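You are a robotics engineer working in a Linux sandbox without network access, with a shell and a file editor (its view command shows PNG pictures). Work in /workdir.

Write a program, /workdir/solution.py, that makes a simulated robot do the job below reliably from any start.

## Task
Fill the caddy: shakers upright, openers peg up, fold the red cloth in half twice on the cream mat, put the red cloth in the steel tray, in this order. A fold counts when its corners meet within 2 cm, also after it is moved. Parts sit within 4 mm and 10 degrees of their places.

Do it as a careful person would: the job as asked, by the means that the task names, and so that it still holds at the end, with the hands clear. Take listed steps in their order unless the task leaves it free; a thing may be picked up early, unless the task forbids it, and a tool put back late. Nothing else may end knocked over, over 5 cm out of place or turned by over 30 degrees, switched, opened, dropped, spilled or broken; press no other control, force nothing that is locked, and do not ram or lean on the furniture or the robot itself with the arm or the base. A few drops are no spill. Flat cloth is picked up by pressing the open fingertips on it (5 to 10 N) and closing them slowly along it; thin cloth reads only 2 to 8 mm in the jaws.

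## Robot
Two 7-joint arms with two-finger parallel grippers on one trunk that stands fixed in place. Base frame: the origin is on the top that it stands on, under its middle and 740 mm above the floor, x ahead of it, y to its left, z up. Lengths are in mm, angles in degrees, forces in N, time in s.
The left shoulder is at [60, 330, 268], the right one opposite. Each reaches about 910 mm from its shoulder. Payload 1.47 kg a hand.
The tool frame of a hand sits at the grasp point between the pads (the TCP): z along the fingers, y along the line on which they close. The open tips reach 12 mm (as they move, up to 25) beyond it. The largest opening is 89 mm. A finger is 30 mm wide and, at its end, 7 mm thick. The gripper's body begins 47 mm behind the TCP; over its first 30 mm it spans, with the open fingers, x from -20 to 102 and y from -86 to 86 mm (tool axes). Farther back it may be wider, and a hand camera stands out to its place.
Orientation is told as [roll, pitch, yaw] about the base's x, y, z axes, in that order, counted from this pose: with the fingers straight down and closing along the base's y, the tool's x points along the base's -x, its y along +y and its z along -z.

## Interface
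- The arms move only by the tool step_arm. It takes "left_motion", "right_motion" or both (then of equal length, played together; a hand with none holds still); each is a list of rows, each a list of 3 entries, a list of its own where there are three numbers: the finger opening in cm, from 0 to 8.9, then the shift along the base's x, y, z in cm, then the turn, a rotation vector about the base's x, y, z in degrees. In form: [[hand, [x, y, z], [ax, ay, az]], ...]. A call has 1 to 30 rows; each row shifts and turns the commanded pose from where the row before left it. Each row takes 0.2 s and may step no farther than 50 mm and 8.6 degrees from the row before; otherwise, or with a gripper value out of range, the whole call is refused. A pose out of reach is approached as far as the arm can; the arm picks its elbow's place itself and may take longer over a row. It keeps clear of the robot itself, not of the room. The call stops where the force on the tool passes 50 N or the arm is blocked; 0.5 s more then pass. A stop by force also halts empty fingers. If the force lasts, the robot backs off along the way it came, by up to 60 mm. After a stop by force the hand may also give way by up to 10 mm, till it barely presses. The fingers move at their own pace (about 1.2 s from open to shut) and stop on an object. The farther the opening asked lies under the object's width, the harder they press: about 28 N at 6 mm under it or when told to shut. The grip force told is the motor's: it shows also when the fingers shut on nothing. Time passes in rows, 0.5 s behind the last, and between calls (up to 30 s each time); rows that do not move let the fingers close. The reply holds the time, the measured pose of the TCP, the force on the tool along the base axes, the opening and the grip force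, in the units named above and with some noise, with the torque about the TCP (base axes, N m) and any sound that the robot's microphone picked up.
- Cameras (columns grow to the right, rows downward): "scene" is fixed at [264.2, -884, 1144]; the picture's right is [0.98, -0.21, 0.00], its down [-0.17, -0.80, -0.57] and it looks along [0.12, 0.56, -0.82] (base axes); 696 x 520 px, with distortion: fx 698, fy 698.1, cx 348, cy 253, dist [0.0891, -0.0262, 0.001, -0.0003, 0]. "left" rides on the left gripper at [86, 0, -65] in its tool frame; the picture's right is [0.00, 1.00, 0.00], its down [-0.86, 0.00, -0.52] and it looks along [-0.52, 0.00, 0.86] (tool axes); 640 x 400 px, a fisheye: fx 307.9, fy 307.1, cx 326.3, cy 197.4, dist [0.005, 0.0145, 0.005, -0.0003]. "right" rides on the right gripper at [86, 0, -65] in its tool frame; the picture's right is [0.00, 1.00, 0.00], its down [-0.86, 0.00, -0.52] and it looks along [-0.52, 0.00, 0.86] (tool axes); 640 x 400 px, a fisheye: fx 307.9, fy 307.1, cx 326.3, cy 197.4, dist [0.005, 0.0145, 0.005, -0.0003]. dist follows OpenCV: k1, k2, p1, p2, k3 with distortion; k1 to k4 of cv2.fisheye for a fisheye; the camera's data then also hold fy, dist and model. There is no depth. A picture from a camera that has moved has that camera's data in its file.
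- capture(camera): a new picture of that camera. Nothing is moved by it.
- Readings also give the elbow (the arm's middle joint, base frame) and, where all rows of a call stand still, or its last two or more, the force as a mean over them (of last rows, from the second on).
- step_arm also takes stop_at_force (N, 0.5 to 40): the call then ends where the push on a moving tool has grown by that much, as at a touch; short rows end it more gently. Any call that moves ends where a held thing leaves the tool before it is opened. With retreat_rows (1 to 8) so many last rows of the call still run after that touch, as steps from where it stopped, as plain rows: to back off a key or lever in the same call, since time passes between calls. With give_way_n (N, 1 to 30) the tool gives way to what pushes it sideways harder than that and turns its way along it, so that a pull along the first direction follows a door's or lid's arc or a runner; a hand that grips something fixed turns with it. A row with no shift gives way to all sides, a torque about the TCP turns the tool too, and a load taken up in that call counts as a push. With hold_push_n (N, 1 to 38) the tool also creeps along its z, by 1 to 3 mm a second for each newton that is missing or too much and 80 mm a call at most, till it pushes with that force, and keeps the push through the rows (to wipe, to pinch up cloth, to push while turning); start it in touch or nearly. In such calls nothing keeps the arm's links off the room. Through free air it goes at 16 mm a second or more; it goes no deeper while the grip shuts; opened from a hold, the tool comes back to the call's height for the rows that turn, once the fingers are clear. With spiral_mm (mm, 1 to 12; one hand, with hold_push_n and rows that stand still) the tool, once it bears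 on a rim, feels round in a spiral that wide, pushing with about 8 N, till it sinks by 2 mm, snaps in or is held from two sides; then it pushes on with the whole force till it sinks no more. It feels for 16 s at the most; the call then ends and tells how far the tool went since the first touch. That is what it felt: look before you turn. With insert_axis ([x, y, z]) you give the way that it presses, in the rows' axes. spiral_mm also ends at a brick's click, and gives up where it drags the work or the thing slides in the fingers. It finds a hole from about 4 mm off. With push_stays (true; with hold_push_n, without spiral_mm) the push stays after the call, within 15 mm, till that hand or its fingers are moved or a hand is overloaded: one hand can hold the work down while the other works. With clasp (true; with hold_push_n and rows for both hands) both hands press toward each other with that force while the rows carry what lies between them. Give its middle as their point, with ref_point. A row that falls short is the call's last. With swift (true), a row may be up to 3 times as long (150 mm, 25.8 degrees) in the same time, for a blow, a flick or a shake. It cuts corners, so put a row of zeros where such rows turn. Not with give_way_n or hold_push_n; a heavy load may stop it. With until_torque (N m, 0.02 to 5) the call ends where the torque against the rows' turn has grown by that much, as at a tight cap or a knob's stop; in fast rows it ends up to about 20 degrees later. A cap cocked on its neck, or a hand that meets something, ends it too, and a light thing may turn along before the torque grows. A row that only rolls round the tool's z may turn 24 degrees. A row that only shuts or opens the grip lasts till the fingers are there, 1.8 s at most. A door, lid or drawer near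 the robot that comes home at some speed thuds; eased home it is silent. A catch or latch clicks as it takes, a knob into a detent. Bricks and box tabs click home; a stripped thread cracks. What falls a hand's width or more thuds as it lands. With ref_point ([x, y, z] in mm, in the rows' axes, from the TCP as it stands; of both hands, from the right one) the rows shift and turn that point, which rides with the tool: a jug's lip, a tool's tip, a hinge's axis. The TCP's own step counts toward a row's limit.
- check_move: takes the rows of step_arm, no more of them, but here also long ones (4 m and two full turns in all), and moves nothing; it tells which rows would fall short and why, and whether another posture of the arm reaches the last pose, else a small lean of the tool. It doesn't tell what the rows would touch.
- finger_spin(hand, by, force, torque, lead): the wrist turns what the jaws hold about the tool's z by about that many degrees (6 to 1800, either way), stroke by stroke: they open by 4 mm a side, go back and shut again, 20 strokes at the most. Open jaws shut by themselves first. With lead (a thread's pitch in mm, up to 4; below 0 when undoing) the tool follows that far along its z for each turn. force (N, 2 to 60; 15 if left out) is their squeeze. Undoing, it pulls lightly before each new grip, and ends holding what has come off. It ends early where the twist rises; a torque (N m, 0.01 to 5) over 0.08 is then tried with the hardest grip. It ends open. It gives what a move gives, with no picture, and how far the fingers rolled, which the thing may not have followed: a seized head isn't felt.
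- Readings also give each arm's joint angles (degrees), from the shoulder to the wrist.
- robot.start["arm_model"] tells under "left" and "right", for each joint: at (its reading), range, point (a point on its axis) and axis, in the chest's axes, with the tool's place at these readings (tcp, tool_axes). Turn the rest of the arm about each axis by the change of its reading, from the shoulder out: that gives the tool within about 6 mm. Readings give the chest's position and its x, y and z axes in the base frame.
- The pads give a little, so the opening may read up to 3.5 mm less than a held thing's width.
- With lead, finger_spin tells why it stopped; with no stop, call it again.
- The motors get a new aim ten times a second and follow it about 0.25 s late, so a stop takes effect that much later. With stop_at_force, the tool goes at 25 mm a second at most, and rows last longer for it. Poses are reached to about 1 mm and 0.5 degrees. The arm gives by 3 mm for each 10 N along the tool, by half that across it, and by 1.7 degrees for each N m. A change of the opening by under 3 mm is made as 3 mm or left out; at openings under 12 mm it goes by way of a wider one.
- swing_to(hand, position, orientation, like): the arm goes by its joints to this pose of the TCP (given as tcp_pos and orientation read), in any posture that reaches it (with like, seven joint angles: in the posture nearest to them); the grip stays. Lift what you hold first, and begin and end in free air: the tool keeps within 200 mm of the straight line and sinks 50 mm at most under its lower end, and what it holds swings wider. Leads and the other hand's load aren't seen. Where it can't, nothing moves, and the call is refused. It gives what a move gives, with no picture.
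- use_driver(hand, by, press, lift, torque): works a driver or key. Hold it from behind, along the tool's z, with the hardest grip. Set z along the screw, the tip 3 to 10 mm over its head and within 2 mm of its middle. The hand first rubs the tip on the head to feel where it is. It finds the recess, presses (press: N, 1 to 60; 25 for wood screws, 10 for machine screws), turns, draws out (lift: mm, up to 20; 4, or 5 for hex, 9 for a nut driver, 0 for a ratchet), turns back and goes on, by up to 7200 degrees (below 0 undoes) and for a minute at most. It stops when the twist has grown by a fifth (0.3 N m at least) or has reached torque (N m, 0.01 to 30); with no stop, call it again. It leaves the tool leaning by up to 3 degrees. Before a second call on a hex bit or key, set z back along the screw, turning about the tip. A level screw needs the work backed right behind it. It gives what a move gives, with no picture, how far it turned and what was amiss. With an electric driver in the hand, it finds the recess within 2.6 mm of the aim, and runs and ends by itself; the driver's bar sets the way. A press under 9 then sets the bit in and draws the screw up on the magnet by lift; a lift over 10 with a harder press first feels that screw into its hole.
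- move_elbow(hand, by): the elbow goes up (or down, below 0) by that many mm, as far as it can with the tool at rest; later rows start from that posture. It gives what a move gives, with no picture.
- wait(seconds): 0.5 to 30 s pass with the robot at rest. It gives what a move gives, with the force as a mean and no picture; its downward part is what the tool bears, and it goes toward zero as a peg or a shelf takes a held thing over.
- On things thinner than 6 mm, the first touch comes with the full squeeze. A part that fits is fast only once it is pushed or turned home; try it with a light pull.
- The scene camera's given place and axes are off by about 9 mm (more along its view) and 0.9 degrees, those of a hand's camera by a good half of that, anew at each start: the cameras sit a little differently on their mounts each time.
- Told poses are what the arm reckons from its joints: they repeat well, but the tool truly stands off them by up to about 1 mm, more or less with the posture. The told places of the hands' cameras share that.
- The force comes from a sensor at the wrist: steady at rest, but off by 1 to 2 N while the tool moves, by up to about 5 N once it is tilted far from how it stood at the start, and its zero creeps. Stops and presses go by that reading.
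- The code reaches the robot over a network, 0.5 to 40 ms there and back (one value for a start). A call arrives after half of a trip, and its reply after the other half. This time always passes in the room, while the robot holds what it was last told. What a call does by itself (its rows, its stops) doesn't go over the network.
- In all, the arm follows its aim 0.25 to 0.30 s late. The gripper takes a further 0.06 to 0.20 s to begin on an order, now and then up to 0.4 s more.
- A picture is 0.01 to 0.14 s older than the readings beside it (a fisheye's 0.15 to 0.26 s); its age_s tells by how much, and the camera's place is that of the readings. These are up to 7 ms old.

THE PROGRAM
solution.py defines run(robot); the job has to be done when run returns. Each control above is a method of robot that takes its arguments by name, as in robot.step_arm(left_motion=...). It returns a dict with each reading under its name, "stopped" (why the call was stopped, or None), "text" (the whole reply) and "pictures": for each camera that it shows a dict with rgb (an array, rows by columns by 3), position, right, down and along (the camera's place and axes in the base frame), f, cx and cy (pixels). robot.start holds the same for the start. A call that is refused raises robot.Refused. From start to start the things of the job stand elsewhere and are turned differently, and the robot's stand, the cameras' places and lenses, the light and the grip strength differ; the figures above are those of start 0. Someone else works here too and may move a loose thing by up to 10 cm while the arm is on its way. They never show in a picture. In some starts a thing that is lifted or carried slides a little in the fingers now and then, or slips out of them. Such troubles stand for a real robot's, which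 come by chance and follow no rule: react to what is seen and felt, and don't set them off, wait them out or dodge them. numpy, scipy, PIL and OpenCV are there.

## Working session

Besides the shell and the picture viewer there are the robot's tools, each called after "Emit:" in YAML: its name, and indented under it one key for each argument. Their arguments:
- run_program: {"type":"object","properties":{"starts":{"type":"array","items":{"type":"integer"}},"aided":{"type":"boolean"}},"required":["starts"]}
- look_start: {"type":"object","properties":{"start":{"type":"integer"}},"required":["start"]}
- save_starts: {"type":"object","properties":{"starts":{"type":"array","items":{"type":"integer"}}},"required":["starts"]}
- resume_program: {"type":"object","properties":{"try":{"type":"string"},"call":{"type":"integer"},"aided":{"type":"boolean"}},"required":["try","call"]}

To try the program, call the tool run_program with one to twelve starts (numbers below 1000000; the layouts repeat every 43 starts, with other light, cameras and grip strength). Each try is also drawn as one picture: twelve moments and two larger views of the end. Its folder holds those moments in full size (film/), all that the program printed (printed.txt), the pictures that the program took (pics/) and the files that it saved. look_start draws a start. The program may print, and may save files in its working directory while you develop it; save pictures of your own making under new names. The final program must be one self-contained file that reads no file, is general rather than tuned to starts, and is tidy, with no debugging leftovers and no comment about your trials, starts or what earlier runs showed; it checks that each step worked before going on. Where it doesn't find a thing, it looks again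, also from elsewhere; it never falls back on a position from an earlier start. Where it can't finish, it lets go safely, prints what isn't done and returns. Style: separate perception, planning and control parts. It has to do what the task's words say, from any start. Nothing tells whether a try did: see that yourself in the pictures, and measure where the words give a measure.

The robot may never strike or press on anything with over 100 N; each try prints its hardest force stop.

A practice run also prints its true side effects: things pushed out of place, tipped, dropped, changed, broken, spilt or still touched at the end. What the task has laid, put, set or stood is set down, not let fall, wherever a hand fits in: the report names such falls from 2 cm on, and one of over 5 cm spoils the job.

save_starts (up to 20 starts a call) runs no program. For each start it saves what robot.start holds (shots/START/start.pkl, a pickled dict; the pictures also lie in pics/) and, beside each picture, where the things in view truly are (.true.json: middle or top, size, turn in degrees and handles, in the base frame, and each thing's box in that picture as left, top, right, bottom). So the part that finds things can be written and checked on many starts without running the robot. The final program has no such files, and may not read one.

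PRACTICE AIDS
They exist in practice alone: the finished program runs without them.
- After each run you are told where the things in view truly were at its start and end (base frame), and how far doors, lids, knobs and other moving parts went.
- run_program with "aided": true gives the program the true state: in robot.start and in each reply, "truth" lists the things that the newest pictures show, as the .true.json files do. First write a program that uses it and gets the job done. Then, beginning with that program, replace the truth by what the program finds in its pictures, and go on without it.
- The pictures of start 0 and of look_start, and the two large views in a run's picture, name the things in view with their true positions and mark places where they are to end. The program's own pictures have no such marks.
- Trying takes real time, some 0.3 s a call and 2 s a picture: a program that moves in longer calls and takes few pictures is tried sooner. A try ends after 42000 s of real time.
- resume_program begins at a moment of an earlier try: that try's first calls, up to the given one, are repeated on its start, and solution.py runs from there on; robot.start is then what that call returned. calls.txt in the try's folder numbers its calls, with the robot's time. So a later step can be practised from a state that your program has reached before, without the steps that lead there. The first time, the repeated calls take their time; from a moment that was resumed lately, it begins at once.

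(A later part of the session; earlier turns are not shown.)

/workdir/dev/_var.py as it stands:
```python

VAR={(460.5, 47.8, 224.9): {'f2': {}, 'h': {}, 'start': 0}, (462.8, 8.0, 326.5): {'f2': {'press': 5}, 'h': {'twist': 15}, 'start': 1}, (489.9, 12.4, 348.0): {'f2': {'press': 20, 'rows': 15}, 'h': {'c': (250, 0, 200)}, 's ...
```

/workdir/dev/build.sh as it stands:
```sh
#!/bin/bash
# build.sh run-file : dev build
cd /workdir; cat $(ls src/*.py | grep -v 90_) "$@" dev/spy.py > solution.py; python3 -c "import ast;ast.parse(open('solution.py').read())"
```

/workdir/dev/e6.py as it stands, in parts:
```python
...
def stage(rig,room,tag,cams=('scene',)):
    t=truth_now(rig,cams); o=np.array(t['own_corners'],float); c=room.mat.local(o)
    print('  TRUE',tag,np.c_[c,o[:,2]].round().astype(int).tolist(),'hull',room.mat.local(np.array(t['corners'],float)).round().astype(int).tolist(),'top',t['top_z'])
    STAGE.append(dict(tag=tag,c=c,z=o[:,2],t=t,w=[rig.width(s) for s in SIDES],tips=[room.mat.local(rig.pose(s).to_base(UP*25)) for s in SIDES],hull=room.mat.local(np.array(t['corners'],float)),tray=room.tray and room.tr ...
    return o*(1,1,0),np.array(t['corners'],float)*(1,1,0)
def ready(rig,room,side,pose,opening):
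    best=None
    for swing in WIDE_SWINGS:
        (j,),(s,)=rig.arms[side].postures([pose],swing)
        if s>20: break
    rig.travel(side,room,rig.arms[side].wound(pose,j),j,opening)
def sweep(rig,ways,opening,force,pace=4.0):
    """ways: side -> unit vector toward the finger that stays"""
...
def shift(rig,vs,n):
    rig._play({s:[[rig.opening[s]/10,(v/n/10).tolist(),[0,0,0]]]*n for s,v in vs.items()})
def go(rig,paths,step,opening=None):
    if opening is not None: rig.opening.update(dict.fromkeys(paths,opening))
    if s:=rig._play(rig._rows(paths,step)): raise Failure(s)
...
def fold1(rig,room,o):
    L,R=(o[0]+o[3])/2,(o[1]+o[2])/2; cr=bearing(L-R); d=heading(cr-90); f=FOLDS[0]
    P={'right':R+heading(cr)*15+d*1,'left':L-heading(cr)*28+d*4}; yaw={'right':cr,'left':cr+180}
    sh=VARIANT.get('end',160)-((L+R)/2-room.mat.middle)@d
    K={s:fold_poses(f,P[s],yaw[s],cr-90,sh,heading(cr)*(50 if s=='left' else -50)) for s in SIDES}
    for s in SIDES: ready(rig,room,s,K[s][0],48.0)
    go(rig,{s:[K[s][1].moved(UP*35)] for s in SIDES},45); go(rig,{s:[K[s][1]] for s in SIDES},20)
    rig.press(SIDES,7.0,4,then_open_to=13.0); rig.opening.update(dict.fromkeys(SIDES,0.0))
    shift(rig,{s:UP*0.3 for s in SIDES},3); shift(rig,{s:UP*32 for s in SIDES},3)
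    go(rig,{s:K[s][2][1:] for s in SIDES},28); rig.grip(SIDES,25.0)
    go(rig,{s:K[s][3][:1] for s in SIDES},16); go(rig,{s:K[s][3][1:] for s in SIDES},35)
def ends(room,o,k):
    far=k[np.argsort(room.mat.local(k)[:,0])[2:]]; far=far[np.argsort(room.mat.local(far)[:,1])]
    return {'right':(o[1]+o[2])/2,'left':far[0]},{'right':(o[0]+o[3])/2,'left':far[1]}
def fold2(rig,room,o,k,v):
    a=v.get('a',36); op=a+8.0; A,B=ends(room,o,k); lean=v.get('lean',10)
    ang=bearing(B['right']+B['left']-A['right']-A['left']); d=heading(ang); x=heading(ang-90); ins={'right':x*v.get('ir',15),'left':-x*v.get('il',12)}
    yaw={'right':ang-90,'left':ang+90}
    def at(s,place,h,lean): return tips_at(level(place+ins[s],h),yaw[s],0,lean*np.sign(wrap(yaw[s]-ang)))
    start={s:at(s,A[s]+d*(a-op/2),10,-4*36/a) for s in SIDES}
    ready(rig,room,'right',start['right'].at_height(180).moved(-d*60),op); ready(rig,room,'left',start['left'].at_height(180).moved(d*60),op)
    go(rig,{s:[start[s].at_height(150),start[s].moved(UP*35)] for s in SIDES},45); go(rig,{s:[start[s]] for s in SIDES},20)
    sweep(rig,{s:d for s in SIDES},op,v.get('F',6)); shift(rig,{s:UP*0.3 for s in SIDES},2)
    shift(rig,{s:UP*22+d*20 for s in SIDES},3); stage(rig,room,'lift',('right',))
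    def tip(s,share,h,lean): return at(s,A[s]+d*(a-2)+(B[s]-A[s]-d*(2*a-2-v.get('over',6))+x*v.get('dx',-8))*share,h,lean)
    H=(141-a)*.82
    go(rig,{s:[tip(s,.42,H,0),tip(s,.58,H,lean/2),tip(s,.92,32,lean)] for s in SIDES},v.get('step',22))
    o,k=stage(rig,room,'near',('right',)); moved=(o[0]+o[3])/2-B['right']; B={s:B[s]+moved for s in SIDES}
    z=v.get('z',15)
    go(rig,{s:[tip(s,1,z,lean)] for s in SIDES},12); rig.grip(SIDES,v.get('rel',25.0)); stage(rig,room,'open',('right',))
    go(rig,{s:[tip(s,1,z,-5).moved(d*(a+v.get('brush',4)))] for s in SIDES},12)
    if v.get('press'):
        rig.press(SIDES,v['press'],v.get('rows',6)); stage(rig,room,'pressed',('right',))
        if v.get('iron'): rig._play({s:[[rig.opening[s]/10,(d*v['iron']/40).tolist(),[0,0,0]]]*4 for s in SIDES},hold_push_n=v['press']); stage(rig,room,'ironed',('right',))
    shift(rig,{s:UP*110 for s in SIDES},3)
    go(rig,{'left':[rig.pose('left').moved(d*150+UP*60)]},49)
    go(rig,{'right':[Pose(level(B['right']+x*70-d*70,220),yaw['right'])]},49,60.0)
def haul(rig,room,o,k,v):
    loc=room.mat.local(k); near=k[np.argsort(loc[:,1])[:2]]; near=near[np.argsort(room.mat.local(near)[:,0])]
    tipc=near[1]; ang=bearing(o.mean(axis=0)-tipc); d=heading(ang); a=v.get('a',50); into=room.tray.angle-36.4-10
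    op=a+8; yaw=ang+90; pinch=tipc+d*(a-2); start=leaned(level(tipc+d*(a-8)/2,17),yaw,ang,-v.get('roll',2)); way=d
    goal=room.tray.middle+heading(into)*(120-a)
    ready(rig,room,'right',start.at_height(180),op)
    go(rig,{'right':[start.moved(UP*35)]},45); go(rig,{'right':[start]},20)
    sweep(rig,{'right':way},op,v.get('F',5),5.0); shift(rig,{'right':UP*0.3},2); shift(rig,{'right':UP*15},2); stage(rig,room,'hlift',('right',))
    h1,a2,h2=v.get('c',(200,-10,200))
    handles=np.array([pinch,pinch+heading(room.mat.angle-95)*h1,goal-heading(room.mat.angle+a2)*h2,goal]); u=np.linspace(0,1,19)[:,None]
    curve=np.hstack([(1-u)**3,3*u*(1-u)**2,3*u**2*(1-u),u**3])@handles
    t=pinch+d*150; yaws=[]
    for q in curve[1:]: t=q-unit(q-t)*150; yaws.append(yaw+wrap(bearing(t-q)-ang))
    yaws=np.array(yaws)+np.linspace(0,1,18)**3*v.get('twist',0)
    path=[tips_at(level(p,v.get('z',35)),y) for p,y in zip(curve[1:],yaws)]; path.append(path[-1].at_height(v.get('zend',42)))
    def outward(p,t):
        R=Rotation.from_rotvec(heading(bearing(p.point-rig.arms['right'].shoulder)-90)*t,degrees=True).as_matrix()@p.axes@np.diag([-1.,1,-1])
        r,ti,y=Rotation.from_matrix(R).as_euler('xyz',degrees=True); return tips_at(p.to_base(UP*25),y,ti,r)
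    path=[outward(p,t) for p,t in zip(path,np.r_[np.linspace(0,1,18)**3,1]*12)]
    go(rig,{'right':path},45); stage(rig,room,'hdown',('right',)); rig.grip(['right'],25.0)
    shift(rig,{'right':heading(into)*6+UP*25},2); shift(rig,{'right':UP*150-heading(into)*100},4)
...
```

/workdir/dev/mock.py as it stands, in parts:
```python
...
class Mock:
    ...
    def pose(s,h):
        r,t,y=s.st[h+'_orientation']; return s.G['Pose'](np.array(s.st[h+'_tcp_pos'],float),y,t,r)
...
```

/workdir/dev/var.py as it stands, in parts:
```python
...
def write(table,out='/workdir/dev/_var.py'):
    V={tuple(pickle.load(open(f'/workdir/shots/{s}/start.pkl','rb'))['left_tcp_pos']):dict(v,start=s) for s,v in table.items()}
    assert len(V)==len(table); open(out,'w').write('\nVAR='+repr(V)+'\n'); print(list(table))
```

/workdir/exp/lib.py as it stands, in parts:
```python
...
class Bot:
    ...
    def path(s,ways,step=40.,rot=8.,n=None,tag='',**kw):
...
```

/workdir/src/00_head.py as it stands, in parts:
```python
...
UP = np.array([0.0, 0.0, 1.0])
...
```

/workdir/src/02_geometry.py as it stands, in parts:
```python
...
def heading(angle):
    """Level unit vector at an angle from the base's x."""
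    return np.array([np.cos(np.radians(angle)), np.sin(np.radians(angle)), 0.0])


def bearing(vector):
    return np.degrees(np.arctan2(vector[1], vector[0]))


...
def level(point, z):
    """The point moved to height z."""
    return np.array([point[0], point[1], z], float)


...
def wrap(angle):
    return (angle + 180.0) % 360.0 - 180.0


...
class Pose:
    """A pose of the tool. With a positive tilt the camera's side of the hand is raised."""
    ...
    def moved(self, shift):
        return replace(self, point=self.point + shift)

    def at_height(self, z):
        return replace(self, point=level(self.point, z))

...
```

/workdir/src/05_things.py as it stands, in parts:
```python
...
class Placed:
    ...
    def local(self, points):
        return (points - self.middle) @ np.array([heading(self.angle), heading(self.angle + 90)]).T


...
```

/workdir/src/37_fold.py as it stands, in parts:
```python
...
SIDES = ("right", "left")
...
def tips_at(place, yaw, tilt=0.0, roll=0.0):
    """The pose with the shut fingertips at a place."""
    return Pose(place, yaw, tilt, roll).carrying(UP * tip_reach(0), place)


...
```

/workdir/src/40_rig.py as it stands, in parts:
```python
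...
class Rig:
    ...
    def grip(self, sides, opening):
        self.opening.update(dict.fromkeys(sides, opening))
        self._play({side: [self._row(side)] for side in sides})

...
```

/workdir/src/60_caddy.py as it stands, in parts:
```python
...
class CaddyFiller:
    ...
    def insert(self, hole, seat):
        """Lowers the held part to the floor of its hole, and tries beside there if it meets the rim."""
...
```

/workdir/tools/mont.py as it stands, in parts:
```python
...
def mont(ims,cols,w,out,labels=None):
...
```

```bash
cd /workdir; python3 - <<'E'
s=open('dev/e6.py').read()
i=s.index('def fold2('); j=s.index('def haul(')
new='''def fold2(rig,room,o,k,v):
    global AXES
    a=v.get('a',36); op=a+8.0; A,B=ends(room,o,k); lean=v.get('lean',10); H=SIDES if v.get('both') else ('right',); tilt=v.get('tilt',0)
    ang=bearing(B['right']-A['right']); d=heading(ang); x=heading(ang-90); ins={'right':x*v.get('ir',15),'left':-x*v.get('il',12)}; AXES=x,d
    B['left']=A['left']+B['right']-A['right']
    yaw={'right':ang-90,'left':ang+90}
    def at(s,place,h,lean): return tips_at(level(place+ins[s],h),yaw[s],-tilt,lean*np.sign(wrap(yaw[s]-ang)))
    start={s:at(s,A[s]+d*(a-op/2+v.get('ay',0)),10,-4*36/a) for s in H}
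    if len(H)==1: go(rig,{'left':[rig.pose('left').moved(d*150+UP*100)]},49)
    ready(rig,room,'right',start['right'].at_height(180).moved(-d*60*(len(H)-1)),op)
    if len(H)>1: ready(rig,room,'left',start['left'].at_height(180).moved(d*60),op)
    go(rig,{s:[start[s].at_height(150),start[s].moved(UP*35)] for s in H},45); go(rig,{s:[start[s]] for s in H},20)
    sweep(rig,{s:d for s in H},op,v.get('F',6)); shift(rig,{s:UP*0.3 for s in H},2)
    shift(rig,{s:UP*22+d*20 for s in H},3); stage(rig,room,'lift',('right',))
    def tip(s,share,h,lean): return at(s,A[s]+d*(a-2)+(B[s]-A[s]-d*(2*a-2-v.get('over',10))+x*v.get('dx',-6))*share,h,lean)
    top=(141-a)*.82
    go(rig,{s:[tip(s,.42,top,0),tip(s,.58,top,lean/2),tip(s,.92,32,lean)] for s in H},28)
    o,k=stage(rig,room,'near',('right',)); moved=(o[0]+o[3])/2-B['right']; B={s:B[s]+moved for s in H}
    z=v.get('z',15); rel=v.get('rel',25.0)
    go(rig,{s:[tip(s,1,z,lean)] for s in H},12)
    if rel>30: go(rig,{s:[tip(s,1,z+4,lean).moved(d*8)] for s in H},12,rel); rig.grip(H,rel)
    else: rig.grip(H,rel)
    stage(rig,room,'open',('right',))
    go(rig,{s:[tip(s,1,z,-5*25/rel).moved(d*(a+4+(rel-25)/2))] for s in H},12)
    shift(rig,{s:UP*110 for s in H},3)
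    if len(H)>1: go(rig,{'left':[rig.pose('left').moved(d*150+UP*60)]},49)
    go(rig,{'right':[Pose(level(B['right']+x*70-d*70,220),yaw['right'])]},49,60.0)
'''
s=s[:i]+new+s[j:]
s=s.replace("tipc=near[1]; ang=bearing(o.mean(axis=0)-tipc)","tipc=o[3]+AXES[0]*189-AXES[1]*140; print('  closed',room.mat.local(tipc).round(),room.mat.local(near[1]).round()); ang=bearing(o[3]-tipc)")
s=s.replace("v.get('twist',0)","v.get('twist',10)").replace("v.get('a',50)","v.get('a',46)").replace("v.get('zend',42)","v.get('zend',32)")
s=s.replace("""    for s in SIDES: ready(rig,room,s,K[s][0],48.0)""","""    side=-heading(cr)*(((L+R)/2-room.mat.middle)@heading(cr)+12)
    K={s:(*K[s][:2],[K[s][2][0]]+[p.moved(side) for p in K[s][2][1:]],[p.moved(side) for p in K[s][3]]) for s in SIDES}
    for s in SIDES: ready(rig,room,s,K[s][0],48.0)""")
open('dev/e7.py','w').write(s)
import sys; sys.path.insert(0,'dev'); import var
var.write({0:dict(f2=dict(ir=95),h={}),1:dict(f2=dict(ir=95,ay=-4),h=dict(twist=20)),3:dict(f2=dict(ir=75),h=dict(a=40)),
8:dict(f2=dict(ir=75,ay=-4,F=9),h=dict(a=54)),11:dict(f2=dict(ir=55),h=dict(twist=0)),15:dict(f2=dict(ir=115,ay=-3),h={}),
16:dict(f2=dict(ir=60,both=1,il=10,tilt=9),h={}),30:dict(f2=dict(a=71,rel=62.0,both=1),h={}),31:dict(f2=dict(a=71,rel=62.0,ir=70),h={}),
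32:dict(f2=dict(a=71,rel=75.0,ir=20),h={}),33:dict(f2=dict(a=62,rel=62.0,both=1,F=9),h={}),37:dict(f2=dict(ir=30,rel=40.0),h={})})
E
dev/build.sh dev/_var.py dev/e7.py; python3 dev/mock.py 0 30 16 32; grep -n "capture" /tmp/mock/out.txt | head -3; grep -c . /tmp/mock/out.txt
```

```text
[0, 1, 3, 8, 11, 15, 16, 30, 31, 32, 33, 37]
Done 68.10000000000002

0 []
Done 73.70000000000002

30 []
Done 74.80000000000003

16 ['MOCK short left Pose(point=array([582.94483434, -98.72236257, 150.        ]), yaw=np.float64(179.79682432853363), tilt=np.float64(-9.000000000000025),']
Done 70.40000000000003

32 []
18:#17 capture right
29:#27 capture right
32:#29 capture right
62
```

```bash
cd /workdir; sed -i "s/'start': 16}/'start': 16, 'end': 135}/" dev/_var.py; dev/build.sh dev/_var.py dev/e7.py; python3 dev/mock.py 16 11 33
```

```text
Done 74.80000000000003

16 ['MOCK short left Pose(point=array([582.94483434, -98.72236257, 150.        ]), yaw=np.float64(179.79682432853363), tilt=np.float64(-9.000000000000025),']
Done 67.50000000000001

11 []
Done 73.10000000000002

33 []
```

Emit:
run_program:
  starts: [0,1,3,8,11,15,16,30,31,32,33,37]
  aided: true

```text
start 0: the program ran to its end; ended at 90 s after 48 calls; force stops 0; side effects: none; picture: runs/017_start0/film.png
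truly, at the start (base frame, mm): stall caddy middle [351.0, -336.0, 16.0], turned 4.0 degrees; salt shaker middle [154.0, -274.0, 37.0], turned -149.0 degrees; peg opener middle [370.0, -247.0, 9.0], turned -87.0 degrees; mint shaker middle [161.0, -161.0, 37.0], turned 70.0 degrees; peg opener middle [403.0, -177.0, 9.0], turned -82.0 degrees; spice shaker middle [289.0, -251.0, 37.0], turned -92.0 degrees; red cloth middle [421.0, 21.0, 5.0], its own corners [[228.0, 172.0, 5.0], [223.0, -110.0, 6.0], [605.0, -123.0, 5.0], [611.0, 159.0, 5.0]], 100% lying open; cream mat top [429.0, 30.0, 4.0], turned -90.0 degrees; tray top [640.0, -266.0, 4.0], turned -3.0 degrees; steel tray middle [640.0, -266.0, 10.0], turned -3.0 degrees
truly, at the end (base frame, mm): stall caddy middle [351.0, -336.0, 16.0], turned 4.0 degrees; salt shaker middle [154.0, -274.0, 37.0], turned -149.0 degrees; peg opener middle [370.0, -247.0, 9.0], turned -87.0 degrees; mint shaker middle [161.0, -161.0, 37.0], turned 70.0 degrees; peg opener middle [403.0, -177.0, 9.0], turned -82.0 degrees; spice shaker middle [289.0, -251.0, 37.0], turned -92.0 degrees; red cloth middle [649.0, -233.0, 10.0], its own corners [[581.0, -156.0, 32.0], [597.0, -132.0, 44.0], [598.0, -147.0, 46.0], [590.0, -158.0, 25.0]], 29% lying open; cream mat top [429.0, 30.0, 4.0], turned -90.0 degrees; tray top [640.0, -266.0, 4.0], turned -3.0 degrees; steel tray middle [640.0, -266.0, 10.0], turned -3.0 degrees
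Done 89.6

start 1: the program ran to its end; ended at 91 s after 47 calls; force stops 0; side effects: none; picture: runs/017_start1/film.png
truly, at the start (base frame, mm): stall caddy middle [322.0, -334.0, 16.0], turned -3.0 degrees; salt shaker middle [288.0, -253.0, 37.0], turned -118.0 degrees; peg opener middle [238.0, -163.0, 9.0], turned -92.0 degrees; mint shaker middle [418.0, -244.0, 37.0], turned 16.0 degrees; peg opener middle [349.0, -166.0, 9.0], turned -93.0 degrees; spice shaker middle [129.0, -212.0, 37.0], turned -145.0 degrees; red cloth middle [430.0, 30.0, 5.0], its own corners [[235.0, 179.0, 5.0], [233.0, -104.0, 6.0], [616.0, -113.0, 5.0], [619.0, 170.0, 5.0]], 100% lying open; cream mat top [429.0, 30.0, 4.0], turned -90.0 degrees; tray top [629.0, -257.0, 4.0], turned 0.0 degrees; steel tray middle [629.0, -257.0, 10.0], turned 0.0 degrees
truly, at the end (base frame, mm): stall caddy middle [322.0, -334.0, 16.0], turned -3.0 degrees; salt shaker middle [288.0, -253.0, 37.0], turned -118.0 degrees; peg opener middle [238.0, -163.0, 9.0], turned -92.0 degrees; mint shaker middle [418.0, -244.0, 37.0], turned 16.0 degrees; peg opener middle [349.0, -166.0, 9.0], turned -93.0 degrees; spice shaker middle [129.0, -212.0, 37.0], turned -145.0 degrees; red cloth middle [602.0, -282.0, 9.0], its own corners [[508.0, -199.0, 7.0], [510.0, -224.0, 8.0], [515.0, -235.0, 10.0], [515.0, -204.0, 5.0]], 28% lying open; cream mat top [429.0, 30.0, 4.0], turned -90.0 degrees; tray top [629.0, -257.0, 4.0], turned 0.0 degrees; steel tray middle [629.0, -257.0, 10.0], turned 0.0 degrees
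Done 90.9

start 3: the program ran to its end; ended at 90 s after 48 calls; force stops 0; side effects: none; picture: runs/017_start3/film.png
truly, at the start (base frame, mm): stall caddy middle [332.0, -344.0, 16.0], turned 3.0 degrees; salt shaker middle [126.0, -203.0, 37.0], turned -54.0 degrees; peg opener middle [261.0, -190.0, 9.0], turned -82.0 degrees; mint shaker middle [296.0, -244.0, 37.0], turned -131.0 degrees; peg opener middle [383.0, -172.0, 9.0], turned -97.0 degrees; spice shaker middle [426.0, -235.0, 37.0], turned -107.0 degrees; red cloth middle [430.0, 30.0, 5.0], its own corners [[235.0, 179.0, 5.0], [233.0, -104.0, 6.0], [616.0, -113.0, 5.0], [619.0, 170.0, 5.0]], 100% lying open; cream mat top [429.0, 30.0, 4.0], turned -90.0 degrees; tray top [629.0, -257.0, 4.0], turned 0.0 degrees; steel tray middle [629.0, -257.0, 10.0], turned 0.0 degrees
truly, at the end (base frame, mm): stall caddy middle [332.0, -344.0, 16.0], turned 3.0 degrees; salt shaker middle [126.0, -203.0, 37.0], turned -54.0 degrees; peg opener middle [261.0, -190.0, 9.0], turned -82.0 degrees; mint shaker middle [296.0, -244.0, 37.0], turned -131.0 degrees; peg opener middle [383.0, -172.0, 9.0], turned -97.0 degrees; spice shaker middle [426.0, -235.0, 37.0], turned -107.0 degrees; red cloth middle [602.0, -260.0, 12.0], its own corners [[520.0, -181.0, 7.0], [534.0, -167.0, 7.0], [540.0, -193.0, 20.0], [529.0, -183.0, 5.0]], 27% lying open; cream mat top [429.0, 30.0, 4.0], turned -90.0 degrees; tray top [629.0, -257.0, 4.0], turned 0.0 degrees; steel tray middle [629.0, -257.0, 10.0], turned 0.0 degrees
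Done 90.5

start 8: the program ran to its end; ended at 91 s after 47 calls; force stops 1, the hardest at 58 N; side effects: none; picture: runs/017_start8/film.png
truly, at the start (base frame, mm): stall caddy middle [325.0, -348.0, 16.0], turned 0.0 degrees; salt shaker middle [176.0, -164.0, 37.0], turned -62.0 degrees; peg opener middle [325.0, -231.0, 9.0], turned -115.0 degrees; mint shaker middle [242.0, -257.0, 37.0], turned -93.0 degrees; peg opener middle [389.0, -169.0, 9.0], turned -86.0 degrees; spice shaker middle [445.0, -232.0, 37.0], turned 64.0 degrees; red cloth middle [430.0, 30.0, 5.0], its own corners [[235.0, 179.0, 5.0], [233.0, -104.0, 6.0], [616.0, -113.0, 5.0], [619.0, 170.0, 5.0]], 100% lying open; cream mat top [429.0, 30.0, 4.0], turned -90.0 degrees; tray top [644.0, -270.0, 4.0], turned -3.0 degrees; steel tray middle [644.0, -270.0, 10.0], turned -3.0 degrees
truly, at the end (base frame, mm): stall caddy middle [325.0, -348.0, 16.0], turned 0.0 degrees; salt shaker middle [176.0, -164.0, 37.0], turned -62.0 degrees; peg opener middle [325.0, -231.0, 9.0], turned -115.0 degrees; mint shaker middle [242.0, -257.0, 37.0], turned -93.0 degrees; peg opener middle [389.0, -169.0, 9.0], turned -86.0 degrees; spice shaker middle [445.0, -232.0, 37.0], turned 64.0 degrees; red cloth middle [484.0, 174.0, 10.0], its own corners [[407.0, 262.0, 3.0], [462.0, 281.0, 1.0], [440.0, 247.0, 29.0], [415.0, 256.0, 1.0]], 27% lying open; cream mat top [429.0, 30.0, 4.0], turned -90.0 degrees; tray top [644.0, -269.0, 4.0], turned -2.0 degrees; steel tray middle [644.0, -269.0, 10.0], turned -2.0 degrees
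Done 91.5

start 11: the program ran to its end; ended at 94 s after 50 calls; force stops 0; side effects: none; picture: runs/017_start11/film.png
truly, at the start (base frame, mm): stall caddy middle [346.0, -347.0, 16.0], turned -1.0 degrees; salt shaker middle [112.0, -132.0, 37.0], turned 43.0 degrees; peg opener middle [216.0, -171.0, 9.0], turned -84.0 degrees; mint shaker middle [353.0, -216.0, 37.0], turned -93.0 degrees; peg opener middle [436.0, -174.0, 9.0], turned -84.0 degrees; spice shaker middle [263.0, -236.0, 37.0], turned -41.0 degrees; red cloth middle [420.0, 36.0, 5.0], its own corners [[220.0, 178.0, 5.0], [228.0, -104.0, 6.0], [611.0, -100.0, 5.0], [603.0, 182.0, 5.0]], 100% lying open; cream mat top [429.0, 30.0, 4.0], turned -90.0 degrees; tray top [632.0, -269.0, 4.0], turned -1.0 degrees; steel tray middle [632.0, -269.0, 10.0], turned -1.0 degrees
truly, at the end (base frame, mm): stall caddy middle [346.0, -347.0, 16.0], turned -1.0 degrees; salt shaker middle [112.0, -132.0, 37.0], turned 43.0 degrees; peg opener middle [216.0, -171.0, 9.0], turned -84.0 degrees; mint shaker middle [353.0, -216.0, 37.0], turned -93.0 degrees; peg opener middle [436.0, -174.0, 9.0], turned -84.0 degrees; spice shaker middle [263.0, -236.0, 37.0], turned -41.0 degrees; red cloth middle [497.0, 114.0, 13.0], its own corners [[428.0, 211.0, 6.0], [432.0, 209.0, 8.0], [449.0, 183.0, 21.0], [437.0, 207.0, 5.0]], 27% lying open; cream mat top [429.0, 30.0, 4.0], turned -90.0 degrees; tray top [632.0, -269.0, 4.0], turned -1.0 degrees; steel tray middle [632.0, -269.0, 10.0], turned -1.0 degrees
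Done 93.5

start 15: the program ran to its end; ended at 99 s after 49 calls; force stops 0; side effects: none; picture: runs/017_start15/film.png
truly, at the start (base frame, mm): stall caddy middle [318.0, -345.0, 16.0], turned -2.0 degrees; salt shaker middle [153.0, -249.0, 37.0], turned 119.0 degrees; peg opener middle [291.0, -239.0, 9.0], turned -66.0 degrees; mint shaker middle [165.0, -134.0, 37.0], turned -78.0 degrees; peg opener middle [376.0, -167.0, 9.0], turned -87.0 degrees; spice shaker middle [403.0, -232.0, 37.0], turned -115.0 degrees; red cloth middle [423.0, 33.0, 5.0], its own corners [[221.0, 172.0, 5.0], [233.0, -110.0, 6.0], [616.0, -100.0, 5.0], [604.0, 182.0, 5.0]], 100% lying open; cream mat top [429.0, 30.0, 4.0], turned -90.0 degrees; tray top [637.0, -264.0, 4.0], turned -1.0 degrees; steel tray middle [637.0, -264.0, 10.0], turned -1.0 degrees
truly, at the end (base frame, mm): stall caddy middle [318.0, -345.0, 16.0], turned -2.0 degrees; salt shaker middle [153.0, -249.0, 37.0], turned 119.0 degrees; peg opener middle [291.0, -239.0, 9.0], turned -66.0 degrees; mint shaker middle [165.0, -134.0, 37.0], turned -78.0 degrees; peg opener middle [376.0, -167.0, 9.0], turned -87.0 degrees; spice shaker middle [403.0, -232.0, 37.0], turned -115.0 degrees; red cloth middle [638.0, -259.0, 10.0], its own corners [[575.0, -159.0, 28.0], [619.0, -288.0, 8.0], [582.0, -250.0, 7.0], [579.0, -162.0, 21.0]], 28% lying open; cream mat top [429.0, 30.0, 4.0], turned -90.0 degrees; tray top [637.0, -264.0, 4.0], turned -1.0 degrees; steel tray middle [637.0, -264.0, 10.0], turned -1.0 degrees
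Done 99.2

start 16: the program ran to its end; ended at 103 s after 50 calls; force stops 0; side effects: none; picture: runs/017_start16/film.png
truly, at the start (base frame, mm): stall caddy middle [334.0, -333.0, 16.0], turned 5.0 degrees; salt shaker middle [247.0, -253.0, 37.0], turned 14.0 degrees; peg opener middle [212.0, -174.0, 9.0], turned -118.0 degrees; mint shaker middle [82.0, -167.0, 37.0], turned -36.0 degrees; peg opener middle [406.0, -193.0, 9.0], turned -89.0 degrees; spice shaker middle [326.0, -237.0, 37.0], turned -90.0 degrees; red cloth middle [446.0, 32.0, 5.0], its own corners [[251.0, 180.0, 5.0], [250.0, -103.0, 6.0], [633.0, -110.0, 5.0], [634.0, 173.0, 5.0]], 100% lying open; cream mat top [429.0, 30.0, 4.0], turned -90.0 degrees; tray top [633.0, -263.0, 4.0], turned 1.0 degrees; steel tray middle [633.0, -263.0, 10.0], turned 1.0 degrees
truly, at the end (base frame, mm): stall caddy middle [334.0, -333.0, 16.0], turned 5.0 degrees; salt shaker middle [247.0, -253.0, 37.0], turned 14.0 degrees; peg opener middle [212.0, -174.0, 9.0], turned -118.0 degrees; mint shaker middle [82.0, -167.0, 37.0], turned -36.0 degrees; peg opener middle [406.0, -194.0, 9.0], turned -90.0 degrees; spice shaker middle [326.0, -237.0, 37.0], turned -90.0 degrees; red cloth middle [608.0, -257.0, 8.0], its own corners [[531.0, -163.0, 7.0], [533.0, -171.0, 12.0], [534.0, -195.0, 21.0], [538.0, -170.0, 5.0]], 27% lying open; cream mat top [429.0, 30.0, 4.0], turned -90.0 degrees; tray top [633.0, -263.0, 4.0], turned 1.0 degrees; steel tray middle [633.0, -263.0, 10.0], turned 1.0 degrees
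Done 103.2

start 30: the program ran to its end; ended at 104 s after 52 calls; force stops 0; side effects: none; picture: runs/017_start30/film.png
truly, at the start (base frame, mm): stall caddy middle [347.0, -318.0, 16.0], turned 1.0 degrees; salt shaker middle [154.0, -177.0, 37.0], turned 41.0 degrees; peg opener middle [273.0, -243.0, 9.0], turned -86.0 degrees; mint shaker middle [180.0, -328.0, 37.0], turned -4.0 degrees; peg opener middle [345.0, -197.0, 9.0], turned -91.0 degrees; spice shaker middle [444.0, -235.0, 37.0], turned -106.0 degrees; red cloth middle [417.0, 32.0, 5.0], its own corners [[223.0, 182.0, 5.0], [219.0, -100.0, 6.0], [602.0, -112.0, 5.0], [606.0, 171.0, 5.0]], 100% lying open; cream mat top [429.0, 30.0, 4.0], turned -90.0 degrees; tray top [629.0, -267.0, 4.0], turned -1.0 degrees; steel tray middle [629.0, -267.0, 10.0], turned -1.0 degrees
truly, at the end (base frame, mm): stall caddy middle [347.0, -318.0, 16.0], turned 1.0 degrees; salt shaker middle [154.0, -177.0, 37.0], turned 41.0 degrees; peg opener middle [273.0, -243.0, 9.0], turned -86.0 degrees; mint shaker middle [180.0, -328.0, 37.0], turned -4.0 degrees; peg opener middle [345.0, -197.0, 9.0], turned -91.0 degrees; spice shaker middle [444.0, -235.0, 37.0], turned -106.0 degrees; red cloth middle [613.0, -256.0, 10.0], its own corners [[558.0, -165.0, 25.0], [556.0, -153.0, 34.0], [529.0, -252.0, 16.0], [560.0, -165.0, 6.0]], 27% lying open; cream mat top [429.0, 30.0, 4.0], turned -90.0 degrees; tray top [629.0, -267.0, 4.0], turned -1.0 degrees; steel tray middle [629.0, -267.0, 10.0], turned -1.0 degrees
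Done 103.8

start 31: the program ran to its end; ended at 101 s after 50 calls; force stops 1, the hardest at 51 N; side effects: none; picture: runs/017_start31/film.png
truly, at the start (base frame, mm): stall caddy middle [339.0, -325.0, 16.0], turned 0.0 degrees; salt shaker middle [258.0, -244.0, 37.0], turned -84.0 degrees; peg opener middle [343.0, -259.0, 9.0], turned -91.0 degrees; mint shaker middle [158.0, -207.0, 37.0], turned -11.0 degrees; peg opener middle [386.0, -171.0, 9.0], turned -84.0 degrees; spice shaker middle [436.0, -231.0, 37.0], turned -78.0 degrees; red cloth middle [414.0, 28.0, 5.0], its own corners [[219.0, 176.0, 5.0], [218.0, -107.0, 6.0], [601.0, -114.0, 5.0], [602.0, 169.0, 5.0]], 100% lying open; cream mat top [429.0, 30.0, 4.0], turned -90.0 degrees; tray top [629.0, -266.0, 4.0], turned -3.0 degrees; steel tray middle [629.0, -266.0, 10.0], turned -3.0 degrees
truly, at the end (base frame, mm): stall caddy middle [339.0, -325.0, 16.0], turned 0.0 degrees; salt shaker middle [258.0, -244.0, 37.0], turned -84.0 degrees; peg opener middle [343.0, -259.0, 9.0], turned -91.0 degrees; mint shaker middle [158.0, -207.0, 37.0], turned -11.0 degrees; peg opener middle [385.0, -186.0, 9.0], turned -112.0 degrees; spice shaker middle [436.0, -231.0, 37.0], turned -78.0 degrees; red cloth middle [610.0, -274.0, 11.0], its own corners [[562.0, -161.0, 7.0], [576.0, -149.0, 27.0], [484.0, -301.0, 24.0], [566.0, -165.0, 5.0]], 35% lying open; cream mat top [429.0, 30.0, 4.0], turned -90.0 degrees; tray top [629.0, -266.0, 4.0], turned -3.0 degrees; steel tray middle [629.0, -266.0, 10.0], turned -3.0 degrees
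Done 101.2

start 32: the program ran to its end; ended at 96 s after 50 calls; force stops 1, the hardest at 51 N; side effects: none; picture: runs/017_start32/film.png
truly, at the start (base frame, mm): stall caddy middle [339.0, -337.0, 16.0], turned -2.0 degrees; salt shaker middle [76.0, -196.0, 37.0], turned 177.0 degrees; peg opener middle [242.0, -204.0, 9.0], turned -100.0 degrees; mint shaker middle [328.0, -227.0, 37.0], turned 170.0 degrees; peg opener middle [426.0, -171.0, 9.0], turned -81.0 degrees; spice shaker middle [422.0, -253.0, 37.0], turned -102.0 degrees; red cloth middle [431.0, 23.0, 5.0], its own corners [[235.0, 169.0, 5.0], [236.0, -113.0, 6.0], [619.0, -117.0, 5.0], [618.0, 165.0, 5.0]], 100% lying open; cream mat top [429.0, 30.0, 4.0], turned -90.0 degrees; tray top [641.0, -258.0, 4.0], turned 3.0 degrees; steel tray middle [641.0, -258.0, 10.0], turned 3.0 degrees
truly, at the end (base frame, mm): stall caddy middle [339.0, -337.0, 16.0], turned -2.0 degrees; salt shaker middle [76.0, -196.0, 37.0], turned 177.0 degrees; peg opener middle [242.0, -204.0, 9.0], turned -100.0 degrees; mint shaker middle [328.0, -227.0, 37.0], turned 170.0 degrees; peg opener middle [426.0, -171.0, 9.0], turned -81.0 degrees; spice shaker middle [422.0, -253.0, 37.0], turned -102.0 degrees; red cloth middle [640.0, -225.0, 12.0], its own corners [[579.0, -137.0, 39.0], [570.0, -169.0, 38.0], [567.0, -184.0, 17.0], [586.0, -141.0, 34.0]], 24% lying open; cream mat top [429.0, 30.0, 4.0], turned -90.0 degrees; tray top [641.0, -258.0, 4.0], turned 3.0 degrees; steel tray middle [641.0, -258.0, 10.0], turned 3.0 degrees
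Done 96.1

start 33: the program ran to its end; ended at 99 s after 47 calls; force stops 1, the hardest at 52 N; side effects: none; picture: runs/017_start33/film.png
truly, at the start (base frame, mm): stall caddy middle [290.0, -341.0, 16.0], turned 3.0 degrees; salt shaker middle [191.0, -239.0, 37.0], turned -166.0 degrees; peg opener middle [236.0, -174.0, 9.0], turned -107.0 degrees; mint shaker middle [323.0, -223.0, 37.0], turned -116.0 degrees; peg opener middle [367.0, -170.0, 9.0], turned -95.0 degrees; spice shaker middle [412.0, -252.0, 37.0], turned 20.0 degrees; red cloth middle [430.0, 30.0, 5.0], its own corners [[235.0, 179.0, 5.0], [233.0, -104.0, 6.0], [616.0, -113.0, 5.0], [619.0, 170.0, 5.0]], 100% lying open; cream mat top [429.0, 30.0, 4.0], turned -90.0 degrees; tray top [630.0, -265.0, 4.0], turned 4.0 degrees; steel tray middle [630.0, -265.0, 10.0], turned 4.0 degrees
truly, at the end (base frame, mm): stall caddy middle [290.0, -341.0, 16.0], turned 3.0 degrees; salt shaker middle [191.0, -239.0, 37.0], turned -166.0 degrees; peg opener middle [236.0, -174.0, 9.0], turned -107.0 degrees; mint shaker middle [323.0, -223.0, 37.0], turned -116.0 degrees; peg opener middle [367.0, -170.0, 9.0], turned -95.0 degrees; spice shaker middle [412.0, -252.0, 37.0], turned 20.0 degrees; red cloth middle [509.0, -19.0, 9.0], its own corners [[453.0, 84.0, 7.0], [478.0, 93.0, 16.0], [441.0, 29.0, 13.0], [459.0, 77.0, 5.0]], 28% lying open; cream mat top [429.0, 30.0, 4.0], turned -90.0 degrees; tray top [630.0, -265.0, 4.0], turned 4.0 degrees; steel tray middle [630.0, -265.0, 10.0], turned 4.0 degrees
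!! <run_path>.Failure: stopped in row 8 (right hand): the held thing left the tool; the commanded pose is now the measured one

start 37: the program ran to its end; ended at 92 s after 49 calls; force stops 0; side effects: none; picture: runs/017_start37/film.png
truly, at the start (base frame, mm): stall caddy middle [310.0, -337.0, 16.0], turned 0.0 degrees; salt shaker middle [273.0, -241.0, 37.0], turned 83.0 degrees; peg opener middle [234.0, -180.0, 9.0], turned -99.0 degrees; mint shaker middle [353.0, -231.0, 37.0], turned 21.0 degrees; peg opener middle [367.0, -173.0, 9.0], turned -97.0 degrees; spice shaker middle [445.0, -250.0, 37.0], turned -160.0 degrees; red cloth middle [416.0, 29.0, 5.0], its own corners [[217.0, 172.0, 5.0], [223.0, -110.0, 6.0], [606.0, -108.0, 5.0], [600.0, 174.0, 5.0]], 100% lying open; cream mat top [429.0, 30.0, 4.0], turned -90.0 degrees; tray top [629.0, -257.0, 4.0], turned 0.0 degrees; steel tray middle [629.0, -257.0, 10.0], turned 0.0 degrees
truly, at the end (base frame, mm): stall caddy middle [310.0, -337.0, 16.0], turned 0.0 degrees; salt shaker middle [273.0, -241.0, 37.0], turned 83.0 degrees; peg opener middle [234.0, -180.0, 9.0], turned -99.0 degrees; mint shaker middle [353.0, -231.0, 37.0], turned 21.0 degrees; peg opener middle [367.0, -173.0, 9.0], turned -97.0 degrees; spice shaker middle [445.0, -250.0, 37.0], turned -160.0 degrees; red cloth middle [600.0, -255.0, 9.0], its own corners [[533.0, -157.0, 7.0], [542.0, -160.0, 8.0], [540.0, -171.0, 19.0], [539.0, -162.0, 5.0]], 27% lying open; cream mat top [429.0, 30.0, 4.0], turned -90.0 degrees; tray top [629.0, -257.0, 4.0], turned 0.0 degrees; steel tray middle [629.0, -257.0, 10.0], turned 0.0 degrees
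Done 91.9
```

```bash
cd /workdir; python3 tools/st.py 017 f1,f2,h; python3 - <<'E'
import sys,glob,cv2; sys.path.insert(0,'tools'); from mont import mont
ims=[];lab=[]
for s in (0,1,3,11,37):
    f=[x for x in sorted(glob.glob(f'runs/017_start{s}/pics/*.png')) if '000_' not in x]
    for i in (1,2,3,4): ims.append(cv2.imread(f[i])[:,70:570]); lab.append(f'{s} {f[i][-13:-4]}')
mont(ims,4,370,'view/m.png',lab)
E
```

```text
017:0 ir95 / |1 L[-11 3] R[-2 2] w[4.0, 24.9] |f2 *30/30* 0[-10 1] 1[-6 29] 2[-5 22] z[7 5 8 5] w3.6 |h *29/33* 0[-9 2] 1[7 26] 2[8 11] z[32 44 46 25] ang-58 at[-55 115]
017:1 ir95 ay-4 / twist20 |1 L[-9 3] R[-3 3] w[2.7, 24.4] |f2 *34/35* 0[-9 3] 1[-7 -22] 2[-4 -31] z[7 8 11 5] w3.6 |h *37/37* 0[-7 5] 1[-5 -20] 2[0 -31] z[7 8 10 5] ang-35 at[-117 41]
017:3 ir75 / a40 |1 L[-10 3] R[-3 3] w[2.8, 24.8] |f2 *27/31* 0[-9 4] 1[7 16] 2[9 -11] z[7 7 23 5] w2.4 |h *27/30* 0[-9 2] 1[5 16] 2[11 -10] z[7 7 20 5] ang-43 at[-98 76]
017:8 ir75 ay-4 F9 / a54 |1 L[-9 3] R[-3 2] w[26.4, 24.8] |f2 *72/94* 0[-8 7] 1[16 -61] 2[17 -39] z[3 63 50 1] w0.0 |h *58/58* 0[-8 6] 1[47 25] 2[25 -9] z[3 1 29 1] ang-52 at[-241 520]
017:11 ir55 / twist0 |1 L[-9 3] R[-4 3] w[3.3, 24.8] |f2 *33/36* 0[-10 4] 1[-7 3] 2[10 -22] z[6 8 22 5] w0.0 |h *35/38* 0[-9 4] 1[-5 2] 2[12 -24] z[6 8 21 5] ang-47 at[-204 468]
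017:15 ir115 ay-3 / |1 L[-8 2] R[-4 3] w[2.3, 25.0] |f2 *146/146* 0[-8 2] 1[83 -112] 2[37 -91] z[7 8 7 5] w4.7 |h *136/138* 0[-4 3] 1[40 -126] 2[3 -88] z[28 8 7 21] ang-48 at[-49 48]
017:16 ir60 both1 il10 tilt9 / |1 L[-10 3] R[-3 2] w[3.2, 6.4] |f2 *36/40* 0[-11 4] 1[-5 -3] 2[-2 -31] z[6 12 24 5] w4.3 |h *32/35* 0[-7 7] 1[-5 -1] 2[-4 -25] z[7 12 21 5] ang-48 at[-97 90]
017:30 a71 rel62.0 both1 / |1 L[-9 3] R[-4 3] w[4.0, 5.2] |f2 *112/113* 0[-8 8] 1[-11 18] 2[-12 -94] z[6 6 20 5] w2.9 |h *103/104* 0[-2 0] 1[-4 12] 2[-31 -87] z[25 34 16 6] ang-55 at[-80 82]
017:31 a71 rel62.0 ir70 / |1 L[-10 3] R[-4 2] w[12.2, 25.0] |f2 *291/291* 0[-9 3] 1[4 24] 2[25 -266] z[6 6 19 5] w2.9 |h *178/178* 0[-4 4] 1[10 16] 2[-82 -136] z[7 27 24 5] ang-13 at[-86 68]
017:32 a71 rel75.0 ir20 / |1 L[-9 3] R[-3 3] w[4.8, 24.8] |f2 *59/59* 0[-9 3] 1[-13 -29] 2[-5 -56] z[7 18 12 5] w3.2 |h *49/53* 0[-7 4] 1[-16 -28] 2[-19 -43] z[39 38 17 34] ang-50 at[-60 104]
017:33 a62 rel62.0 both1 F9 / |1 L[-8 3] R[-3 4] w[4.0, 3.6] |f2 *73/73* 0[-9 2] 1[7 24] 2[13 -49] z[7 16 13 5] w1.2
017:37 ir30 rel40.0 / |1 L[-9 3] R[-3 3] w[6.0, 24.8] |f2 *13/17* 0[-8 5] 1[0 3] 2[-2 -6] z[7 8 19 5] w2.1 |h *16/20* 0[-6 5] 1[3 2] 2[1 -9] z[7 8 19 5] ang-53 at[-90 94]
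```

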